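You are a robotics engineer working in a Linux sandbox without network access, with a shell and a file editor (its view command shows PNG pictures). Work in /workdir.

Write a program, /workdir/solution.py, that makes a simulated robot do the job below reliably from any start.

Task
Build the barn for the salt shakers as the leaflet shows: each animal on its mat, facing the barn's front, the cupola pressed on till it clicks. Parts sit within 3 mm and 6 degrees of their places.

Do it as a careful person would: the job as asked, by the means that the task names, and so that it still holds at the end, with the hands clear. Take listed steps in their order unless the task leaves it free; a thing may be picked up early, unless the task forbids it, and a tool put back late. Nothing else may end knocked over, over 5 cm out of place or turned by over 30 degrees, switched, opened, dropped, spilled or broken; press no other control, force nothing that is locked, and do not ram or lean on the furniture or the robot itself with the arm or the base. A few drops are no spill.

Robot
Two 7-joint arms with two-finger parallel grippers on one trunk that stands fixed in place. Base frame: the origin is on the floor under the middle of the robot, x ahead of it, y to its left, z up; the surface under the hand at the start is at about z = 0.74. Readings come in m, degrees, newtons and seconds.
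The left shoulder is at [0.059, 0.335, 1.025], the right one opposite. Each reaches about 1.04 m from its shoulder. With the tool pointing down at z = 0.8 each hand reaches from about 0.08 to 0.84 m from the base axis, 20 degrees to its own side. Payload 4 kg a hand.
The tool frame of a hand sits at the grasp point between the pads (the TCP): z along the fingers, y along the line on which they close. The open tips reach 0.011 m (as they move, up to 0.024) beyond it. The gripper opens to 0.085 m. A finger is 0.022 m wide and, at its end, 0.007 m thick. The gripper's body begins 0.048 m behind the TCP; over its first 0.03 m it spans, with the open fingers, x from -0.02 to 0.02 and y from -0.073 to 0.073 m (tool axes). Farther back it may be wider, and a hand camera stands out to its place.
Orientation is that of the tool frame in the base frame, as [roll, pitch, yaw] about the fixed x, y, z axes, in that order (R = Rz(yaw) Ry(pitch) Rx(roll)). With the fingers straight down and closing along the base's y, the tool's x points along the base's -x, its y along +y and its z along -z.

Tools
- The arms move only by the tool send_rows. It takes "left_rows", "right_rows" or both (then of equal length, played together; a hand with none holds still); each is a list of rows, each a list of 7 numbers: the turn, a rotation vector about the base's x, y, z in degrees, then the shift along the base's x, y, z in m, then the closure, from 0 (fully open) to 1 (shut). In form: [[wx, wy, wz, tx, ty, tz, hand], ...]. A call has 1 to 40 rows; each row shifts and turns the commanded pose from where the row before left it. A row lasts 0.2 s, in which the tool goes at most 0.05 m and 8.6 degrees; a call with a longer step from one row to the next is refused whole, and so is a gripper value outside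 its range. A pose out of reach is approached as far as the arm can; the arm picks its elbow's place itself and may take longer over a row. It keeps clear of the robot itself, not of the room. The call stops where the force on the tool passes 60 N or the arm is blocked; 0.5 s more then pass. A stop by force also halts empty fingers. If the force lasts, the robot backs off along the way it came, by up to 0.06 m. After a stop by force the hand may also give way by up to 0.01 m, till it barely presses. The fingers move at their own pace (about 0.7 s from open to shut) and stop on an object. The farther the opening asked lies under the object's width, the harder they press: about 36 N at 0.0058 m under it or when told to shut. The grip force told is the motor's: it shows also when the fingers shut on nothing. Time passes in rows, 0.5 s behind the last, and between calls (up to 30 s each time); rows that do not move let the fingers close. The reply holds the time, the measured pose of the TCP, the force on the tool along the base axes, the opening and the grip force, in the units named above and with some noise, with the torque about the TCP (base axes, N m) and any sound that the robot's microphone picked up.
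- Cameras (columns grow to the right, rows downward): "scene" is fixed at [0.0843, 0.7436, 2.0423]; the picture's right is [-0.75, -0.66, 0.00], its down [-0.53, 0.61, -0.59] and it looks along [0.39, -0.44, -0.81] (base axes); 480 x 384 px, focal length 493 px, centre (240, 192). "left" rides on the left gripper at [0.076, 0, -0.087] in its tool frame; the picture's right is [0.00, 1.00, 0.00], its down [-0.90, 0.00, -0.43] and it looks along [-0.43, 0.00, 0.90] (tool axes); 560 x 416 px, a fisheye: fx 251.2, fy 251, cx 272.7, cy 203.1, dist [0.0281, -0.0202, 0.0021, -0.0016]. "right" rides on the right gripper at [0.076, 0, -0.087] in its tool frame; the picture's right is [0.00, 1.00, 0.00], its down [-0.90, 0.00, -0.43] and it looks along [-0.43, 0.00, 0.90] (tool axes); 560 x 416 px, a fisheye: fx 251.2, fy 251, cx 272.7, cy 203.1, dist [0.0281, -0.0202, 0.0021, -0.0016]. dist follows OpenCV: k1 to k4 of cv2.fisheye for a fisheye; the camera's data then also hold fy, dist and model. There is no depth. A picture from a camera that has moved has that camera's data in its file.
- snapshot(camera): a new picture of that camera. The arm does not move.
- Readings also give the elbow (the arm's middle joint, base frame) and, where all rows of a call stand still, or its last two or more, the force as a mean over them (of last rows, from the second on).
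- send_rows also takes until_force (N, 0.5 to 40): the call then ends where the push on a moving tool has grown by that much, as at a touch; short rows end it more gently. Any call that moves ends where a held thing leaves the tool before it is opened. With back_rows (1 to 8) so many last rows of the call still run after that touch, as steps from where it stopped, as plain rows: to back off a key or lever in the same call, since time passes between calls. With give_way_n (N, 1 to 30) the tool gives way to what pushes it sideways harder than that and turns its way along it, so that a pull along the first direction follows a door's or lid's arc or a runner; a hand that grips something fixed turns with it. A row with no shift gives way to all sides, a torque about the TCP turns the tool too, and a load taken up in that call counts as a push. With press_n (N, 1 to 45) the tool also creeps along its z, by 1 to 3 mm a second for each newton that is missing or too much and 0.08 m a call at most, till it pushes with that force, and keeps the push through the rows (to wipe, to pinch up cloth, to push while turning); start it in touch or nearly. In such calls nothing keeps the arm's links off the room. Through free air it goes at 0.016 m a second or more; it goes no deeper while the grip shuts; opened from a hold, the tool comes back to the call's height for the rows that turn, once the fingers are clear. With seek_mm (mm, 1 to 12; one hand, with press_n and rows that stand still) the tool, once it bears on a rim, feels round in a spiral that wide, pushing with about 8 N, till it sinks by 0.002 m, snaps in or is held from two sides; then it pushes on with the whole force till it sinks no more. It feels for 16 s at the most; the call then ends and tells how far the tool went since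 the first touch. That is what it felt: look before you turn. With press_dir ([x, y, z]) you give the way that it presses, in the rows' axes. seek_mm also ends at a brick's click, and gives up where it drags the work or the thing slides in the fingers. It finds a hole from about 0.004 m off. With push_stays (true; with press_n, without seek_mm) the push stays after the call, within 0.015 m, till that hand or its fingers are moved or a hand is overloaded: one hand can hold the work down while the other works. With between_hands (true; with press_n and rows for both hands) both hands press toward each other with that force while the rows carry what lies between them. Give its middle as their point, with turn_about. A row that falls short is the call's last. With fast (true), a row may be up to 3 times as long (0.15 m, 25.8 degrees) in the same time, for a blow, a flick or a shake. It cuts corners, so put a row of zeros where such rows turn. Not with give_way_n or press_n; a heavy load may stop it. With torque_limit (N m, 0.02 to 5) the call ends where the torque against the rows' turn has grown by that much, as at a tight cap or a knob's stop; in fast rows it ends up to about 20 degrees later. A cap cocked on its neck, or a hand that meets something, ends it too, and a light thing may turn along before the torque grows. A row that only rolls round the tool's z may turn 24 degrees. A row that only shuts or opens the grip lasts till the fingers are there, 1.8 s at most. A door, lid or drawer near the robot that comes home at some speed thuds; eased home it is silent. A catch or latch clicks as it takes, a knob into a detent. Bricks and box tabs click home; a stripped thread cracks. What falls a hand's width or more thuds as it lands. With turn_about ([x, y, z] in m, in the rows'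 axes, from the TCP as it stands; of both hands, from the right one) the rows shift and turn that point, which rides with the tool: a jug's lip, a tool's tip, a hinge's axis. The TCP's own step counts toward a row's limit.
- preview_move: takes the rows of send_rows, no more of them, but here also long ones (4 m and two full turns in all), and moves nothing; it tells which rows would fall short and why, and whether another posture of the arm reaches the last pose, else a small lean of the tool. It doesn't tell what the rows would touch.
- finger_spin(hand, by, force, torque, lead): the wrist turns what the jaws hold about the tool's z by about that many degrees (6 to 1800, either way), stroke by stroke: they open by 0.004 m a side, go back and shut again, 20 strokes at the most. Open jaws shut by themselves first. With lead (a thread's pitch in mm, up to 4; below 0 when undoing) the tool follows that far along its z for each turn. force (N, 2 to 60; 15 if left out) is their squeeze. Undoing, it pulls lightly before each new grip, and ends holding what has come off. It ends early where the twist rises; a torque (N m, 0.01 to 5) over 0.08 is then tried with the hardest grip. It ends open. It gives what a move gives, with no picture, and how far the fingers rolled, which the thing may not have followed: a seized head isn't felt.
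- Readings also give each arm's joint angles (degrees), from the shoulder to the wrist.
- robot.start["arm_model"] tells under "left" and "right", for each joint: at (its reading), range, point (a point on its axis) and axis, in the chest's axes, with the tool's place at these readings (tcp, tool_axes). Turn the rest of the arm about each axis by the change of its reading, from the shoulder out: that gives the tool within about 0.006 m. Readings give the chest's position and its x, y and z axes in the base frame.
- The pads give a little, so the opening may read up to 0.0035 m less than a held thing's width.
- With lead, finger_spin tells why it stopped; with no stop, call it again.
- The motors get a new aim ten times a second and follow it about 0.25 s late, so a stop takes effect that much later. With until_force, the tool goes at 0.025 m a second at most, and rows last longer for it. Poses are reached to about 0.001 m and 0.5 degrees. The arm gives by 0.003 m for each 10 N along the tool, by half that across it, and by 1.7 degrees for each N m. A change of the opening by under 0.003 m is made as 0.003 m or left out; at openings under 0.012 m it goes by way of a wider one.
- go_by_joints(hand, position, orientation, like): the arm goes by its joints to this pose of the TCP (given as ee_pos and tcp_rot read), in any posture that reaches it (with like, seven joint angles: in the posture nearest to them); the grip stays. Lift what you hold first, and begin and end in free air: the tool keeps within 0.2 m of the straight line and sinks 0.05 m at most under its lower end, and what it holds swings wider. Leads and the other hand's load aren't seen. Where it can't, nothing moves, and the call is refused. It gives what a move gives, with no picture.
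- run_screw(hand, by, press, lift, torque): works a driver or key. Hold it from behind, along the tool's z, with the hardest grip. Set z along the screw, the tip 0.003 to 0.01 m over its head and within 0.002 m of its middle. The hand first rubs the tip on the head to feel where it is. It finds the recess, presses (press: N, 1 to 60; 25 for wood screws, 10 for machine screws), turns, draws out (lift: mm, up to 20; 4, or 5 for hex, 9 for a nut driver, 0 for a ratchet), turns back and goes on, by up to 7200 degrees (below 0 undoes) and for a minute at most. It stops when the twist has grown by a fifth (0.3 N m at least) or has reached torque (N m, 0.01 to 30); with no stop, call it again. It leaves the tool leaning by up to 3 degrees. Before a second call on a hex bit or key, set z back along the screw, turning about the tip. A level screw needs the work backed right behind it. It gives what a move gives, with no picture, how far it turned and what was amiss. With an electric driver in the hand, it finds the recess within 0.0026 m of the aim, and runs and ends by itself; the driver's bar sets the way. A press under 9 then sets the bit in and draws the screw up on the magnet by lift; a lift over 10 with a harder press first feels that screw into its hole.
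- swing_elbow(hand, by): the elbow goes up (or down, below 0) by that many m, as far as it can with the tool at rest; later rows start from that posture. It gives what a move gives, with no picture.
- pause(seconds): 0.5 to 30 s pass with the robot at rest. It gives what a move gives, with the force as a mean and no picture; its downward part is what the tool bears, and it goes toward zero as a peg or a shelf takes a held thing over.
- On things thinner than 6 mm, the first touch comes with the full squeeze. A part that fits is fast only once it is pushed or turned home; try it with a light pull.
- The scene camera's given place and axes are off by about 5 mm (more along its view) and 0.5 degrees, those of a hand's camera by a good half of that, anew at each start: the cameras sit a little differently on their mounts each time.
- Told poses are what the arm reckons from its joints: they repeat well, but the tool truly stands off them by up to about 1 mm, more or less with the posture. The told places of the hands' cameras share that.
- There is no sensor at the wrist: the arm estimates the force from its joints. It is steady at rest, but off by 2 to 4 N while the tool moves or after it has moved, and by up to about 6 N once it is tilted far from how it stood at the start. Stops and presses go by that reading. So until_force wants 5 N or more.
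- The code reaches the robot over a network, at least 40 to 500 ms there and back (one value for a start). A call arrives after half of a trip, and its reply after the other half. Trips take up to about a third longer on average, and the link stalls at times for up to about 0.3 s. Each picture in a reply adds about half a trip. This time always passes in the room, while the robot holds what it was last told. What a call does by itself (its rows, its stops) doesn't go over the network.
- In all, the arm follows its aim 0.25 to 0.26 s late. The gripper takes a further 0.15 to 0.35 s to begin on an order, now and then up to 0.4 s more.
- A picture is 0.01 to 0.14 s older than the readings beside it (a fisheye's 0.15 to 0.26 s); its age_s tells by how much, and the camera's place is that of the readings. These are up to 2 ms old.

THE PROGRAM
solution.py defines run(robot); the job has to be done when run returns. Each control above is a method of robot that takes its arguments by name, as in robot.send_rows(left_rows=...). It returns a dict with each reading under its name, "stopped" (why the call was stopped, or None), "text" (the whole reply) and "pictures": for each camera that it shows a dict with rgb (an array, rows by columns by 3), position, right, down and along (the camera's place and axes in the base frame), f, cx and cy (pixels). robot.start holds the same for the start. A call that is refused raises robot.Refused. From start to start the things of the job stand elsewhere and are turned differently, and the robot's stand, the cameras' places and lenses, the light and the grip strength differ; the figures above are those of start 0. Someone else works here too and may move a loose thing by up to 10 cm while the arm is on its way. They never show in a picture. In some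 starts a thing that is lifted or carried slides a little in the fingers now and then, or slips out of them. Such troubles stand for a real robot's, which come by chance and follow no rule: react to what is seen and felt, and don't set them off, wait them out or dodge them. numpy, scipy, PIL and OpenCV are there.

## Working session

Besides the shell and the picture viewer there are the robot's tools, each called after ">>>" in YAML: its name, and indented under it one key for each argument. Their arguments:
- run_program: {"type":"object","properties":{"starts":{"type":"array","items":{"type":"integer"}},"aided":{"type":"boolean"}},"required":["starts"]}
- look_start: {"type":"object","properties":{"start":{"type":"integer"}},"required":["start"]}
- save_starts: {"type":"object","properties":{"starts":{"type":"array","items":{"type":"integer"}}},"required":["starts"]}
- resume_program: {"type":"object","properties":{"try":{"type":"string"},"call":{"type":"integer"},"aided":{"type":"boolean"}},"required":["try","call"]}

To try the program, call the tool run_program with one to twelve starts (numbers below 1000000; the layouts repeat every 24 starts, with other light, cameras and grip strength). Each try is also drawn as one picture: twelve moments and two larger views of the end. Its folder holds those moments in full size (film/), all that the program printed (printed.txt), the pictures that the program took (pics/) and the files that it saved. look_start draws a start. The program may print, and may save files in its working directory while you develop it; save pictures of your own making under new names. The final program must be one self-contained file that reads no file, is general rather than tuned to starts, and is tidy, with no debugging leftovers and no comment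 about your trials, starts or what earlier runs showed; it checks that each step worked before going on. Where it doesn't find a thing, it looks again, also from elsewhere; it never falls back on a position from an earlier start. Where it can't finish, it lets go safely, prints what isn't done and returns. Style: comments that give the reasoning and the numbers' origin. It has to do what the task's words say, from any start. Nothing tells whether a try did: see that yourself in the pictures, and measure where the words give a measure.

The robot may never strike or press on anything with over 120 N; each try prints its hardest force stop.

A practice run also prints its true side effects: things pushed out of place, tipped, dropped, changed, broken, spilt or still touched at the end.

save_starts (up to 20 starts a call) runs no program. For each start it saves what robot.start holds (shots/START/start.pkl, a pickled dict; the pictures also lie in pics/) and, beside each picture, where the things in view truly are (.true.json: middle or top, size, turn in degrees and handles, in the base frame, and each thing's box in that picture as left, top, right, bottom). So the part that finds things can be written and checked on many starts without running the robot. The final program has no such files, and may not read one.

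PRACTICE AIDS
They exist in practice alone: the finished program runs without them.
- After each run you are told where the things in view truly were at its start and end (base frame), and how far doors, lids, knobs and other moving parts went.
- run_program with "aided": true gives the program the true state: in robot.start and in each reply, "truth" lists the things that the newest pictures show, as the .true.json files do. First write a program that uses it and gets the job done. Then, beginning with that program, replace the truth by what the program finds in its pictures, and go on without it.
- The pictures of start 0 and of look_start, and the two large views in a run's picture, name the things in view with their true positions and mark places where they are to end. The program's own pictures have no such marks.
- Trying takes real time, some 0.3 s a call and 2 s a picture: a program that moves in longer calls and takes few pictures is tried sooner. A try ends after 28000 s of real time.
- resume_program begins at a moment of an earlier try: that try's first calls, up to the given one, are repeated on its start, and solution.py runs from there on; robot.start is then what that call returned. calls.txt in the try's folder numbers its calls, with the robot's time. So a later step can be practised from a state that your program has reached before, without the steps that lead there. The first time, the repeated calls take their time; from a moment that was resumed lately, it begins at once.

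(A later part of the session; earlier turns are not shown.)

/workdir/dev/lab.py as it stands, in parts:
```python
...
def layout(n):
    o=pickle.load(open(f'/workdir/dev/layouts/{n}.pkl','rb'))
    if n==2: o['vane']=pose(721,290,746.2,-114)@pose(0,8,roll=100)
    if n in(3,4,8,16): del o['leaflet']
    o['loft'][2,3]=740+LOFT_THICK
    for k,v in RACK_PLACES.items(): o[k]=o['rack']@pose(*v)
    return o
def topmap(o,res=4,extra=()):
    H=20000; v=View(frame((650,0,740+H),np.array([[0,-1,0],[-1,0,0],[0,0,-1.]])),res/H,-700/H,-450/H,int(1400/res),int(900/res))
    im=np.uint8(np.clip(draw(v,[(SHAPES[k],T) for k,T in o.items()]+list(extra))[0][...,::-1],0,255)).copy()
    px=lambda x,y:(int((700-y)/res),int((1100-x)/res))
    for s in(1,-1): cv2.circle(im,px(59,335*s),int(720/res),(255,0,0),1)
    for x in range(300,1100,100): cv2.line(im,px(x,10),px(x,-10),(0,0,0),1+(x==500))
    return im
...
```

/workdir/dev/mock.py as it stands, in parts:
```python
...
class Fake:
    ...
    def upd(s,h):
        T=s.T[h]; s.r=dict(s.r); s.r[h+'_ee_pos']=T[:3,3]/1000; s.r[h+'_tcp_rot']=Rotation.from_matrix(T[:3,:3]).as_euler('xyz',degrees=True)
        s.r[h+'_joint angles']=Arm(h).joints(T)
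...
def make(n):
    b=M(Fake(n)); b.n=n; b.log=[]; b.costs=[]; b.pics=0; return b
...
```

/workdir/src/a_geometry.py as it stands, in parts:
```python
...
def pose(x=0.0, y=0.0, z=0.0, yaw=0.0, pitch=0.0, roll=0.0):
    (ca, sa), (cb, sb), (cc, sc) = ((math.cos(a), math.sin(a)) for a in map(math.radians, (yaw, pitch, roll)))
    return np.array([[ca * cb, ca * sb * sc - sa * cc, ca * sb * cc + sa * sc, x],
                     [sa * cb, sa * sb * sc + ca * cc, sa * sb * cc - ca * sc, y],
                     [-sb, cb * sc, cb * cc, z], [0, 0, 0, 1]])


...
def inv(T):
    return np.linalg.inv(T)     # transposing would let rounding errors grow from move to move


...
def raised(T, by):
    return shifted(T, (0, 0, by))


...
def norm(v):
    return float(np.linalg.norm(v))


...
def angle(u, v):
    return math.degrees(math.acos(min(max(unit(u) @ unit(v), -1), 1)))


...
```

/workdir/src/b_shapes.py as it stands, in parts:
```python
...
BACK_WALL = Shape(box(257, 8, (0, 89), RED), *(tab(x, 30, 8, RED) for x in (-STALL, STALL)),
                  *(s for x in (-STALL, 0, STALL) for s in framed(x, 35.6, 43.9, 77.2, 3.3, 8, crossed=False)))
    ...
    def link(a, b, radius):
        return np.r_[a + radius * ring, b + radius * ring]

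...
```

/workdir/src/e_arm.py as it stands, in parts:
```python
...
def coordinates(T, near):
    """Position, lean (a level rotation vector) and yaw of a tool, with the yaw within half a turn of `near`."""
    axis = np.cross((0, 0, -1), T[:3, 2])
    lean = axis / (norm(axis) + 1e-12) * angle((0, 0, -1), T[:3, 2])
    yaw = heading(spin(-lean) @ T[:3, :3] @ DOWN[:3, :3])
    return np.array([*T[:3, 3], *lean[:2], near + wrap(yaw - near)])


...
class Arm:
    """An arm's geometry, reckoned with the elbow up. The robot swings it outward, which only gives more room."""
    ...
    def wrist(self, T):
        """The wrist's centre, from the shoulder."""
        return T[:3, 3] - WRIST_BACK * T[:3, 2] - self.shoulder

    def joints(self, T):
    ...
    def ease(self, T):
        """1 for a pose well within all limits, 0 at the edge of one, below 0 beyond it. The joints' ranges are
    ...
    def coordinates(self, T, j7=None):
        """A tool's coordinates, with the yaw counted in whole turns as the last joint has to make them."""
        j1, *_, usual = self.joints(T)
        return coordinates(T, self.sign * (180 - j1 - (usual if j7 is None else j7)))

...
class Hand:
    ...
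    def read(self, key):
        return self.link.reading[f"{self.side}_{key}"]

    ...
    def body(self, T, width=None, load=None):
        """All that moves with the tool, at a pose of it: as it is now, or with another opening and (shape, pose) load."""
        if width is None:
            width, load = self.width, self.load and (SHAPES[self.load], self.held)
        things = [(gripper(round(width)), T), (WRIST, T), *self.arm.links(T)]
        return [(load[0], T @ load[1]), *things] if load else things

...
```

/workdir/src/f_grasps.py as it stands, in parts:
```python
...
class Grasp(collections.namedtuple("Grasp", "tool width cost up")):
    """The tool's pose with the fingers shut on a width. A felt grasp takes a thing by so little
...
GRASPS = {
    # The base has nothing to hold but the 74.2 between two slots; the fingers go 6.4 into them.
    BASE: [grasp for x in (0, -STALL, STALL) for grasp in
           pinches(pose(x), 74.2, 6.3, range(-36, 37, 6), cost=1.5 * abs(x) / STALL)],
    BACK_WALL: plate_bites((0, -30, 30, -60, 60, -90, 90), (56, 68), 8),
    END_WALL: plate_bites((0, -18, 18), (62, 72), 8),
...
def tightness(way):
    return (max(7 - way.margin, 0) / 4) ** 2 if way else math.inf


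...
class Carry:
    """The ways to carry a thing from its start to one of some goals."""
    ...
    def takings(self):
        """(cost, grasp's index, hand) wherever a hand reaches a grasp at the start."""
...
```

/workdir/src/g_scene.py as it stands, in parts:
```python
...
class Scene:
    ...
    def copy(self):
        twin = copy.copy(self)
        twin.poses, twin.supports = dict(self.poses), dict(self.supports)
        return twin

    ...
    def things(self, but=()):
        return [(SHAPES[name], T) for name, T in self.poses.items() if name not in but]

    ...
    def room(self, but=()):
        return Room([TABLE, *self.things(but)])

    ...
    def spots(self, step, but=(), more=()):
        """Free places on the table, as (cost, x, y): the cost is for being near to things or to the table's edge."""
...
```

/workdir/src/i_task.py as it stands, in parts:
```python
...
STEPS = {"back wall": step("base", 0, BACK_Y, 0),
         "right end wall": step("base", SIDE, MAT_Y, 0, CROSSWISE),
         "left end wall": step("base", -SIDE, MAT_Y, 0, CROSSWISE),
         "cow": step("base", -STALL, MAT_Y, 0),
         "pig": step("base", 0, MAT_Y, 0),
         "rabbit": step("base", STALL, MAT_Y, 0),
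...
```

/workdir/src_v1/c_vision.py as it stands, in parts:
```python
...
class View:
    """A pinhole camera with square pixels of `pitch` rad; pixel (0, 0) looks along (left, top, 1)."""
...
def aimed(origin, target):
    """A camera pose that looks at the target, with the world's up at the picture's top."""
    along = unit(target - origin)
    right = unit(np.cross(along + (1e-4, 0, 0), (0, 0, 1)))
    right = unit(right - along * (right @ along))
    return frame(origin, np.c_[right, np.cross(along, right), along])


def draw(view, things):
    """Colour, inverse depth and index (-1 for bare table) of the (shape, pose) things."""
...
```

```bash
cd /workdir && cat > dev/fail.py <<'EOF'
__name__='x'
exec(open('dev/mock.py').read())
def failed(n):
    b=make(n); S,H=pickle.load(open(f'v/fail{n}.pkl','rb')); b.scene.__dict__.update(S); b.scene.refit=b.scene.shows=lambda *a,**k:True
    for h,(aim,load,g,w) in zip(b.hands,H): h.aim,h.load,h.grasp=aim,load,g and Grasp(*g); b.link.robot.T[h.side]=aim; b.link.robot.upd(h.side); b.link.robot.r[h.side+'_width']=w/1000; b.link.robot.w[h.side]=w; h.opening=0 if load else w
    b.link.reading=b.link.robot.r
    return b
def side_view(things,eye,target=(520,0,950),f=420,n=400):
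    v=View(aimed(np.array(eye,float),np.array(target,float)),1/f,-n/2/f,-n/2/f,n,n)
    return np.uint8(np.clip(draw(v,things)[0][...,::-1],0,255)).copy()
EOF
cat > t.py <<'EOF'
exec(open('dev/fail.py').read())
ims=[]
for n in (1,4,6,14,19):
    b=failed(n)
    for h in b.hands: print(n,h.side,h.load,h.arm.coordinates(h.aim).round(),np.round(h.arm.joints(h.aim)),h.arm.ease(h.aim))
    th=b.scene.things()+[t for h in b.hands for t in h.body(h.aim)]
    if n in (1,4,6): ims.append(side_view(th,(1500,0,1500),f=520))
for n in (10,12,4):
    o=layout(n) if n!=12 else failed(n).scene.poses
    ims.append(cv2.resize(topmap(o),(400,257)))
cv2.imwrite('v/a.png',np.vstack([np.hstack(ims[:3]),np.hstack(ims[3:])]))
EOF
python t.py
```

```text
1 left None [ 574.  -12. 1106.   -0.   -0.    0.] [ 34.  56.   0.   4.   0. 120. 146.] -1
1 right None [ 370. -490. 1110.   -0.    0. -150.] [-26.   5.   0.  90.   0.  86.  56.] 1
4 left None [ 594.  -54. 1106.   -0.   -0.    0.] [ 36.  59.   0.   0.  -0. 121. 144.] -1
4 right None [ 370. -490. 1110.   -0.    0. -150.] [-26.   5.   0.  90.   0.  86.  56.] 1
6 left None [ 614.  -40. 1106.   -0.    0.   -0.] [ 34.  60.   0.   0.  -0. 120. 146.] -1
6 right None [ 370. -490. 1110.   -0.    0. -150.] [-26.   5.   0.  90.   0.  86.  56.] 1
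14 left None [ 614.  -25. 1106.   -0.    0.   -0.] [ 33.  59.   0.   0.  -0. 121. 147.] -1
14 right None [ 370. -490. 1110.   -0.    0. -150.] [-26.   5.   0.  90.   0.  86.  56.] 1
19 left None [ 614.  -25. 1106.    0.    0.    0.] [ 33.  59.   0.   0.   0. 121. 147.] -1
19 right None [ 370. -490. 1110.   -0.    0. -150.] [-26.   5.   0.  90.   0.  86.  56.] 1
```

View /workdir/v/a.png

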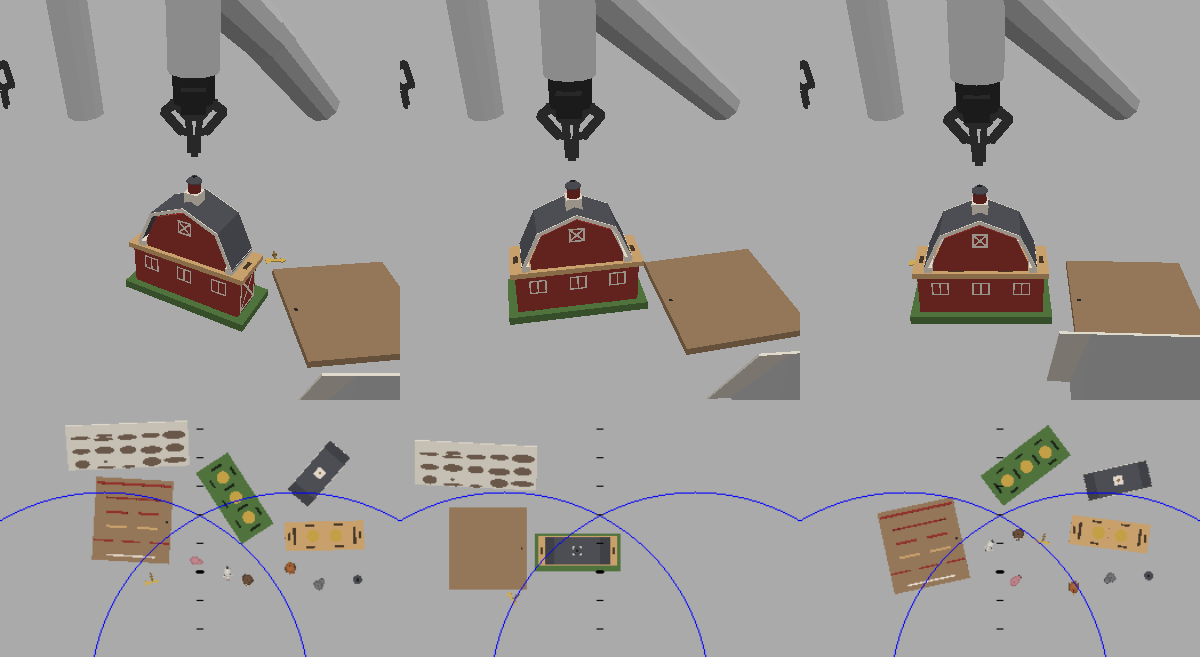

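```bash
cd /workdir && cat > t.py <<'EOF'
exec(open('dev/fail.py').read())
for n in range(24):
    o=layout(n); T=o['back wall']; arm=Arm('left'); r=[]
    for g in GRASPS[BACK_WALL]:
        t=T@g.tool
        if angle(t[:3,2],(0,0,-1))<61: r.append((norm(arm.wrist(t)),norm(arm.wrist(raised(t,30))),norm(arm.wrist(t@pose(z=-70))),angle(t[:3,2],(0,0,-1)),(inv(T)@t)[0,3]))
    r=np.array(sorted(r,key=lambda a:a[2])); 
    if r[0,2]>700: print(n,xyy(T).round(),r[:8:2].round())
b=failed(12); sc=b.scene; T=sc.poses['vane']; print(xyy(T),(inv(sc.poses['rack'])@T)[:3,3])
c=Carry(b.hands,'vane',T,[sc.poses['base']@STEPS['vane'].places[0]],sc.room(['vane']))
for cost,i,h in c.takings(): print(i,h.side,round(cost,2),c.tightness(i,None))
print(list(sc.spots(60,['vane']))[:5],sc.extent)
EOF
python t.py
```

```text
1 [760. 335. 756. -84.] [[700. 702. 710.  45.  78.]
 [701. 705. 711.  30.  81.]
 [700. 703. 711.  45.  78.]
 [701. 705. 713.  30.  51.]]
6 [746. 285. 756. -92.] [[695. 699. 707.  30.  81.]
 [696. 701. 710.  30.  81.]
 [698. 704. 712.  15.  85.]
 [698. 702. 712.  30.  51.]]
10 [805. 230. 756. -93.] [[755. 759. 765.  30.  81.]
 [756. 758. 766.  45.  78.]
 [756. 759. 767.  45.  78.]
 [757. 761. 768.  30.  81.]]
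[ 415.7   291.98  746.2  -147.26] [ 102.27 -166.12   -9.8 ]
0 left 0.94 inf
0 right 1.06 inf
1 left 0.16 inf
1 right 1.06 inf
2 left 0.2 inf
3 left 0.19 inf
4 left 0.81 inf
5 left 0.81 inf
6 right 1.24 inf
7 left 1.24 inf
7 right 1.24 inf
8 right 1.06 inf
9 left 0.79 inf
9 right 1.06 inf
10 left 1.33 inf
11 left 1.33 inf
12 left 2.19 inf
[(np.float64(1.5625), np.float64(397.83355511911253), np.float64(-363.46707826148315)), (np.float64(1.5625), np.float64(397.83355511911253), np.float64(-303.46707826148315)), (np.float64(1.5625), np.float64(397.83355511911253), np.float64(-243.46707826148315)), (np.float64(1.5625), np.float64(397.83355511911253), np.float64(-183.46707826148315)), (np.float64(1.5625), np.float64(397.83355511911253), np.float64(-123.46707826148315))] (array([ 382.83, -378.47,  739.76]), array([930.15, 529.24, 899.  ]))
```

```bash
cd /workdir && ls -la src dev && wc -l src/*.py
```

```text
dev:
total 200
drwxr-xr-x  3 agent agent  4096 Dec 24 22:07 .
drwxr-xr-x 10 agent agent  4096 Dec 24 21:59 ..
-rw-r--r--  1 agent agent   232 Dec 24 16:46 c15l.npy
-rw-r--r--  1 agent agent   208 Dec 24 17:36 c15r.npy
-rw-r--r--  1 agent agent  4165 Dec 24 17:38 calib.pkl
-rw-r--r--  1 agent agent  2940 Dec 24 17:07 cam.py
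-rw-r--r--  1 agent agent   122 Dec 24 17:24 data.py
-rw-r--r--  1 agent agent   133 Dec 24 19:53 ed.py
-rw-r--r--  1 agent agent   695 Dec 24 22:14 fail.py
-rw-r--r--  1 agent agent   895 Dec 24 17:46 fit_animal.py
-rw-r--r--  1 agent agent   618 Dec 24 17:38 gp.pkl
-rw-r--r--  1 agent agent  3156 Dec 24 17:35 grip0.py
-rw-r--r--  1 agent agent 11780 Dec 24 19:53 lab.py
drwxr-xr-x  2 agent agent  4096 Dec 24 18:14 layouts
-rw-r--r--  1 agent agent  4875 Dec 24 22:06 mock.py
-rw-r--r--  1 agent agent  6750 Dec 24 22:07 overlay.py
-rw-r--r--  1 agent agent  1274 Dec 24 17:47 s_cow.out
-rw-r--r--  1 agent agent  1073 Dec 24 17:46 s_cow.txt
-rw-r--r--  1 agent agent   235 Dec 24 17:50 s_cupola.out
-rw-r--r--  1 agent agent   223 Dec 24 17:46 s_cupola.txt
-rw-r--r--  1 agent agent  1079 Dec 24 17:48 s_hen.out
-rw-r--r--  1 agent agent   892 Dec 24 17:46 s_hen.txt
-rw-r--r--  1 agent agent   458 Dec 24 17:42 s_loft.out
-rw-r--r--  1 agent agent   397 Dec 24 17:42 s_loft.txt
-rw-r--r--  1 agent agent   995 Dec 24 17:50 s_owl.out
-rw-r--r--  1 agent agent   827 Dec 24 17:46 s_owl.txt
-rw-r--r--  1 agent agent   740 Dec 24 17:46 s_pig.out
-rw-r--r--  1 agent agent   628 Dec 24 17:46 s_pig.txt
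-rw-r--r--  1 agent agent   871 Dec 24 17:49 s_rabbit.out
-rw-r--r--  1 agent agent   724 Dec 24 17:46 s_rabbit.txt
-rw-r--r--  1 agent agent  1264 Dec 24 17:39 s_rack.txt
-rw-r--r--  1 agent agent   965 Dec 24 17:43 s_roof.out
-rw-r--r--  1 agent agent   884 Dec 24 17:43 s_roof.txt
-rw-r--r--  1 agent agent   509 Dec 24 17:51 s_vane.out
-rw-r--r--  1 agent agent   482 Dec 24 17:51 s_vane.txt
-rw-r--r--  1 agent agent  1844 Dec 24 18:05 survey_test.py
-rw-r--r--  1 agent agent   345 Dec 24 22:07 test_vane.py
-rw-r--r--  1 agent agent   705 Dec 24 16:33 x1.py
-rw-r--r--  1 agent agent  2251 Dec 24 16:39 x2.py
-rw-r--r--  1 agent agent  1772 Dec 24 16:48 x3.py
-rw-r--r--  1 agent agent  4547 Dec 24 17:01 x4.py
-rw-r--r--  1 agent agent   993 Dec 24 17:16 x5.py
-rw-r--r--  1 agent agent  4752 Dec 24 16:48 xlib.py

src:
total 148
drwxr-xr-x  2 agent agent  4096 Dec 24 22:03 .
drwxr-xr-x 10 agent agent  4096 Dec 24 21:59 ..
-rw-r--r--  1 agent agent 10279 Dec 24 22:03 a_geometry.py
-rw-r--r--  1 agent agent 13472 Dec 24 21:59 b_shapes.py
-rw-r--r--  1 agent agent 13226 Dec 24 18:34 c_vision.py
-rw-r--r--  1 agent agent  7179 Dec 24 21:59 d_search.py
-rw-r--r--  1 agent agent 11053 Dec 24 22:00 e_arm.py
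-rw-r--r--  1 agent agent 17184 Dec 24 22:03 f_grasps.py
-rw-r--r--  1 agent agent 14227 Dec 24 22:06 g_scene.py
-rw-r--r--  1 agent agent 21845 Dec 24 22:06 h_handling.py
-rw-r--r--  1 agent agent 14225 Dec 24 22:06 i_task.py
   259 src/a_geometry.py
   220 src/b_shapes.py
   256 src/c_vision.py
   129 src/d_search.py
   227 src/e_arm.py
   287 src/f_grasps.py
   245 src/g_scene.py
   413 src/h_handling.py
   291 src/i_task.py
  2327 total
```

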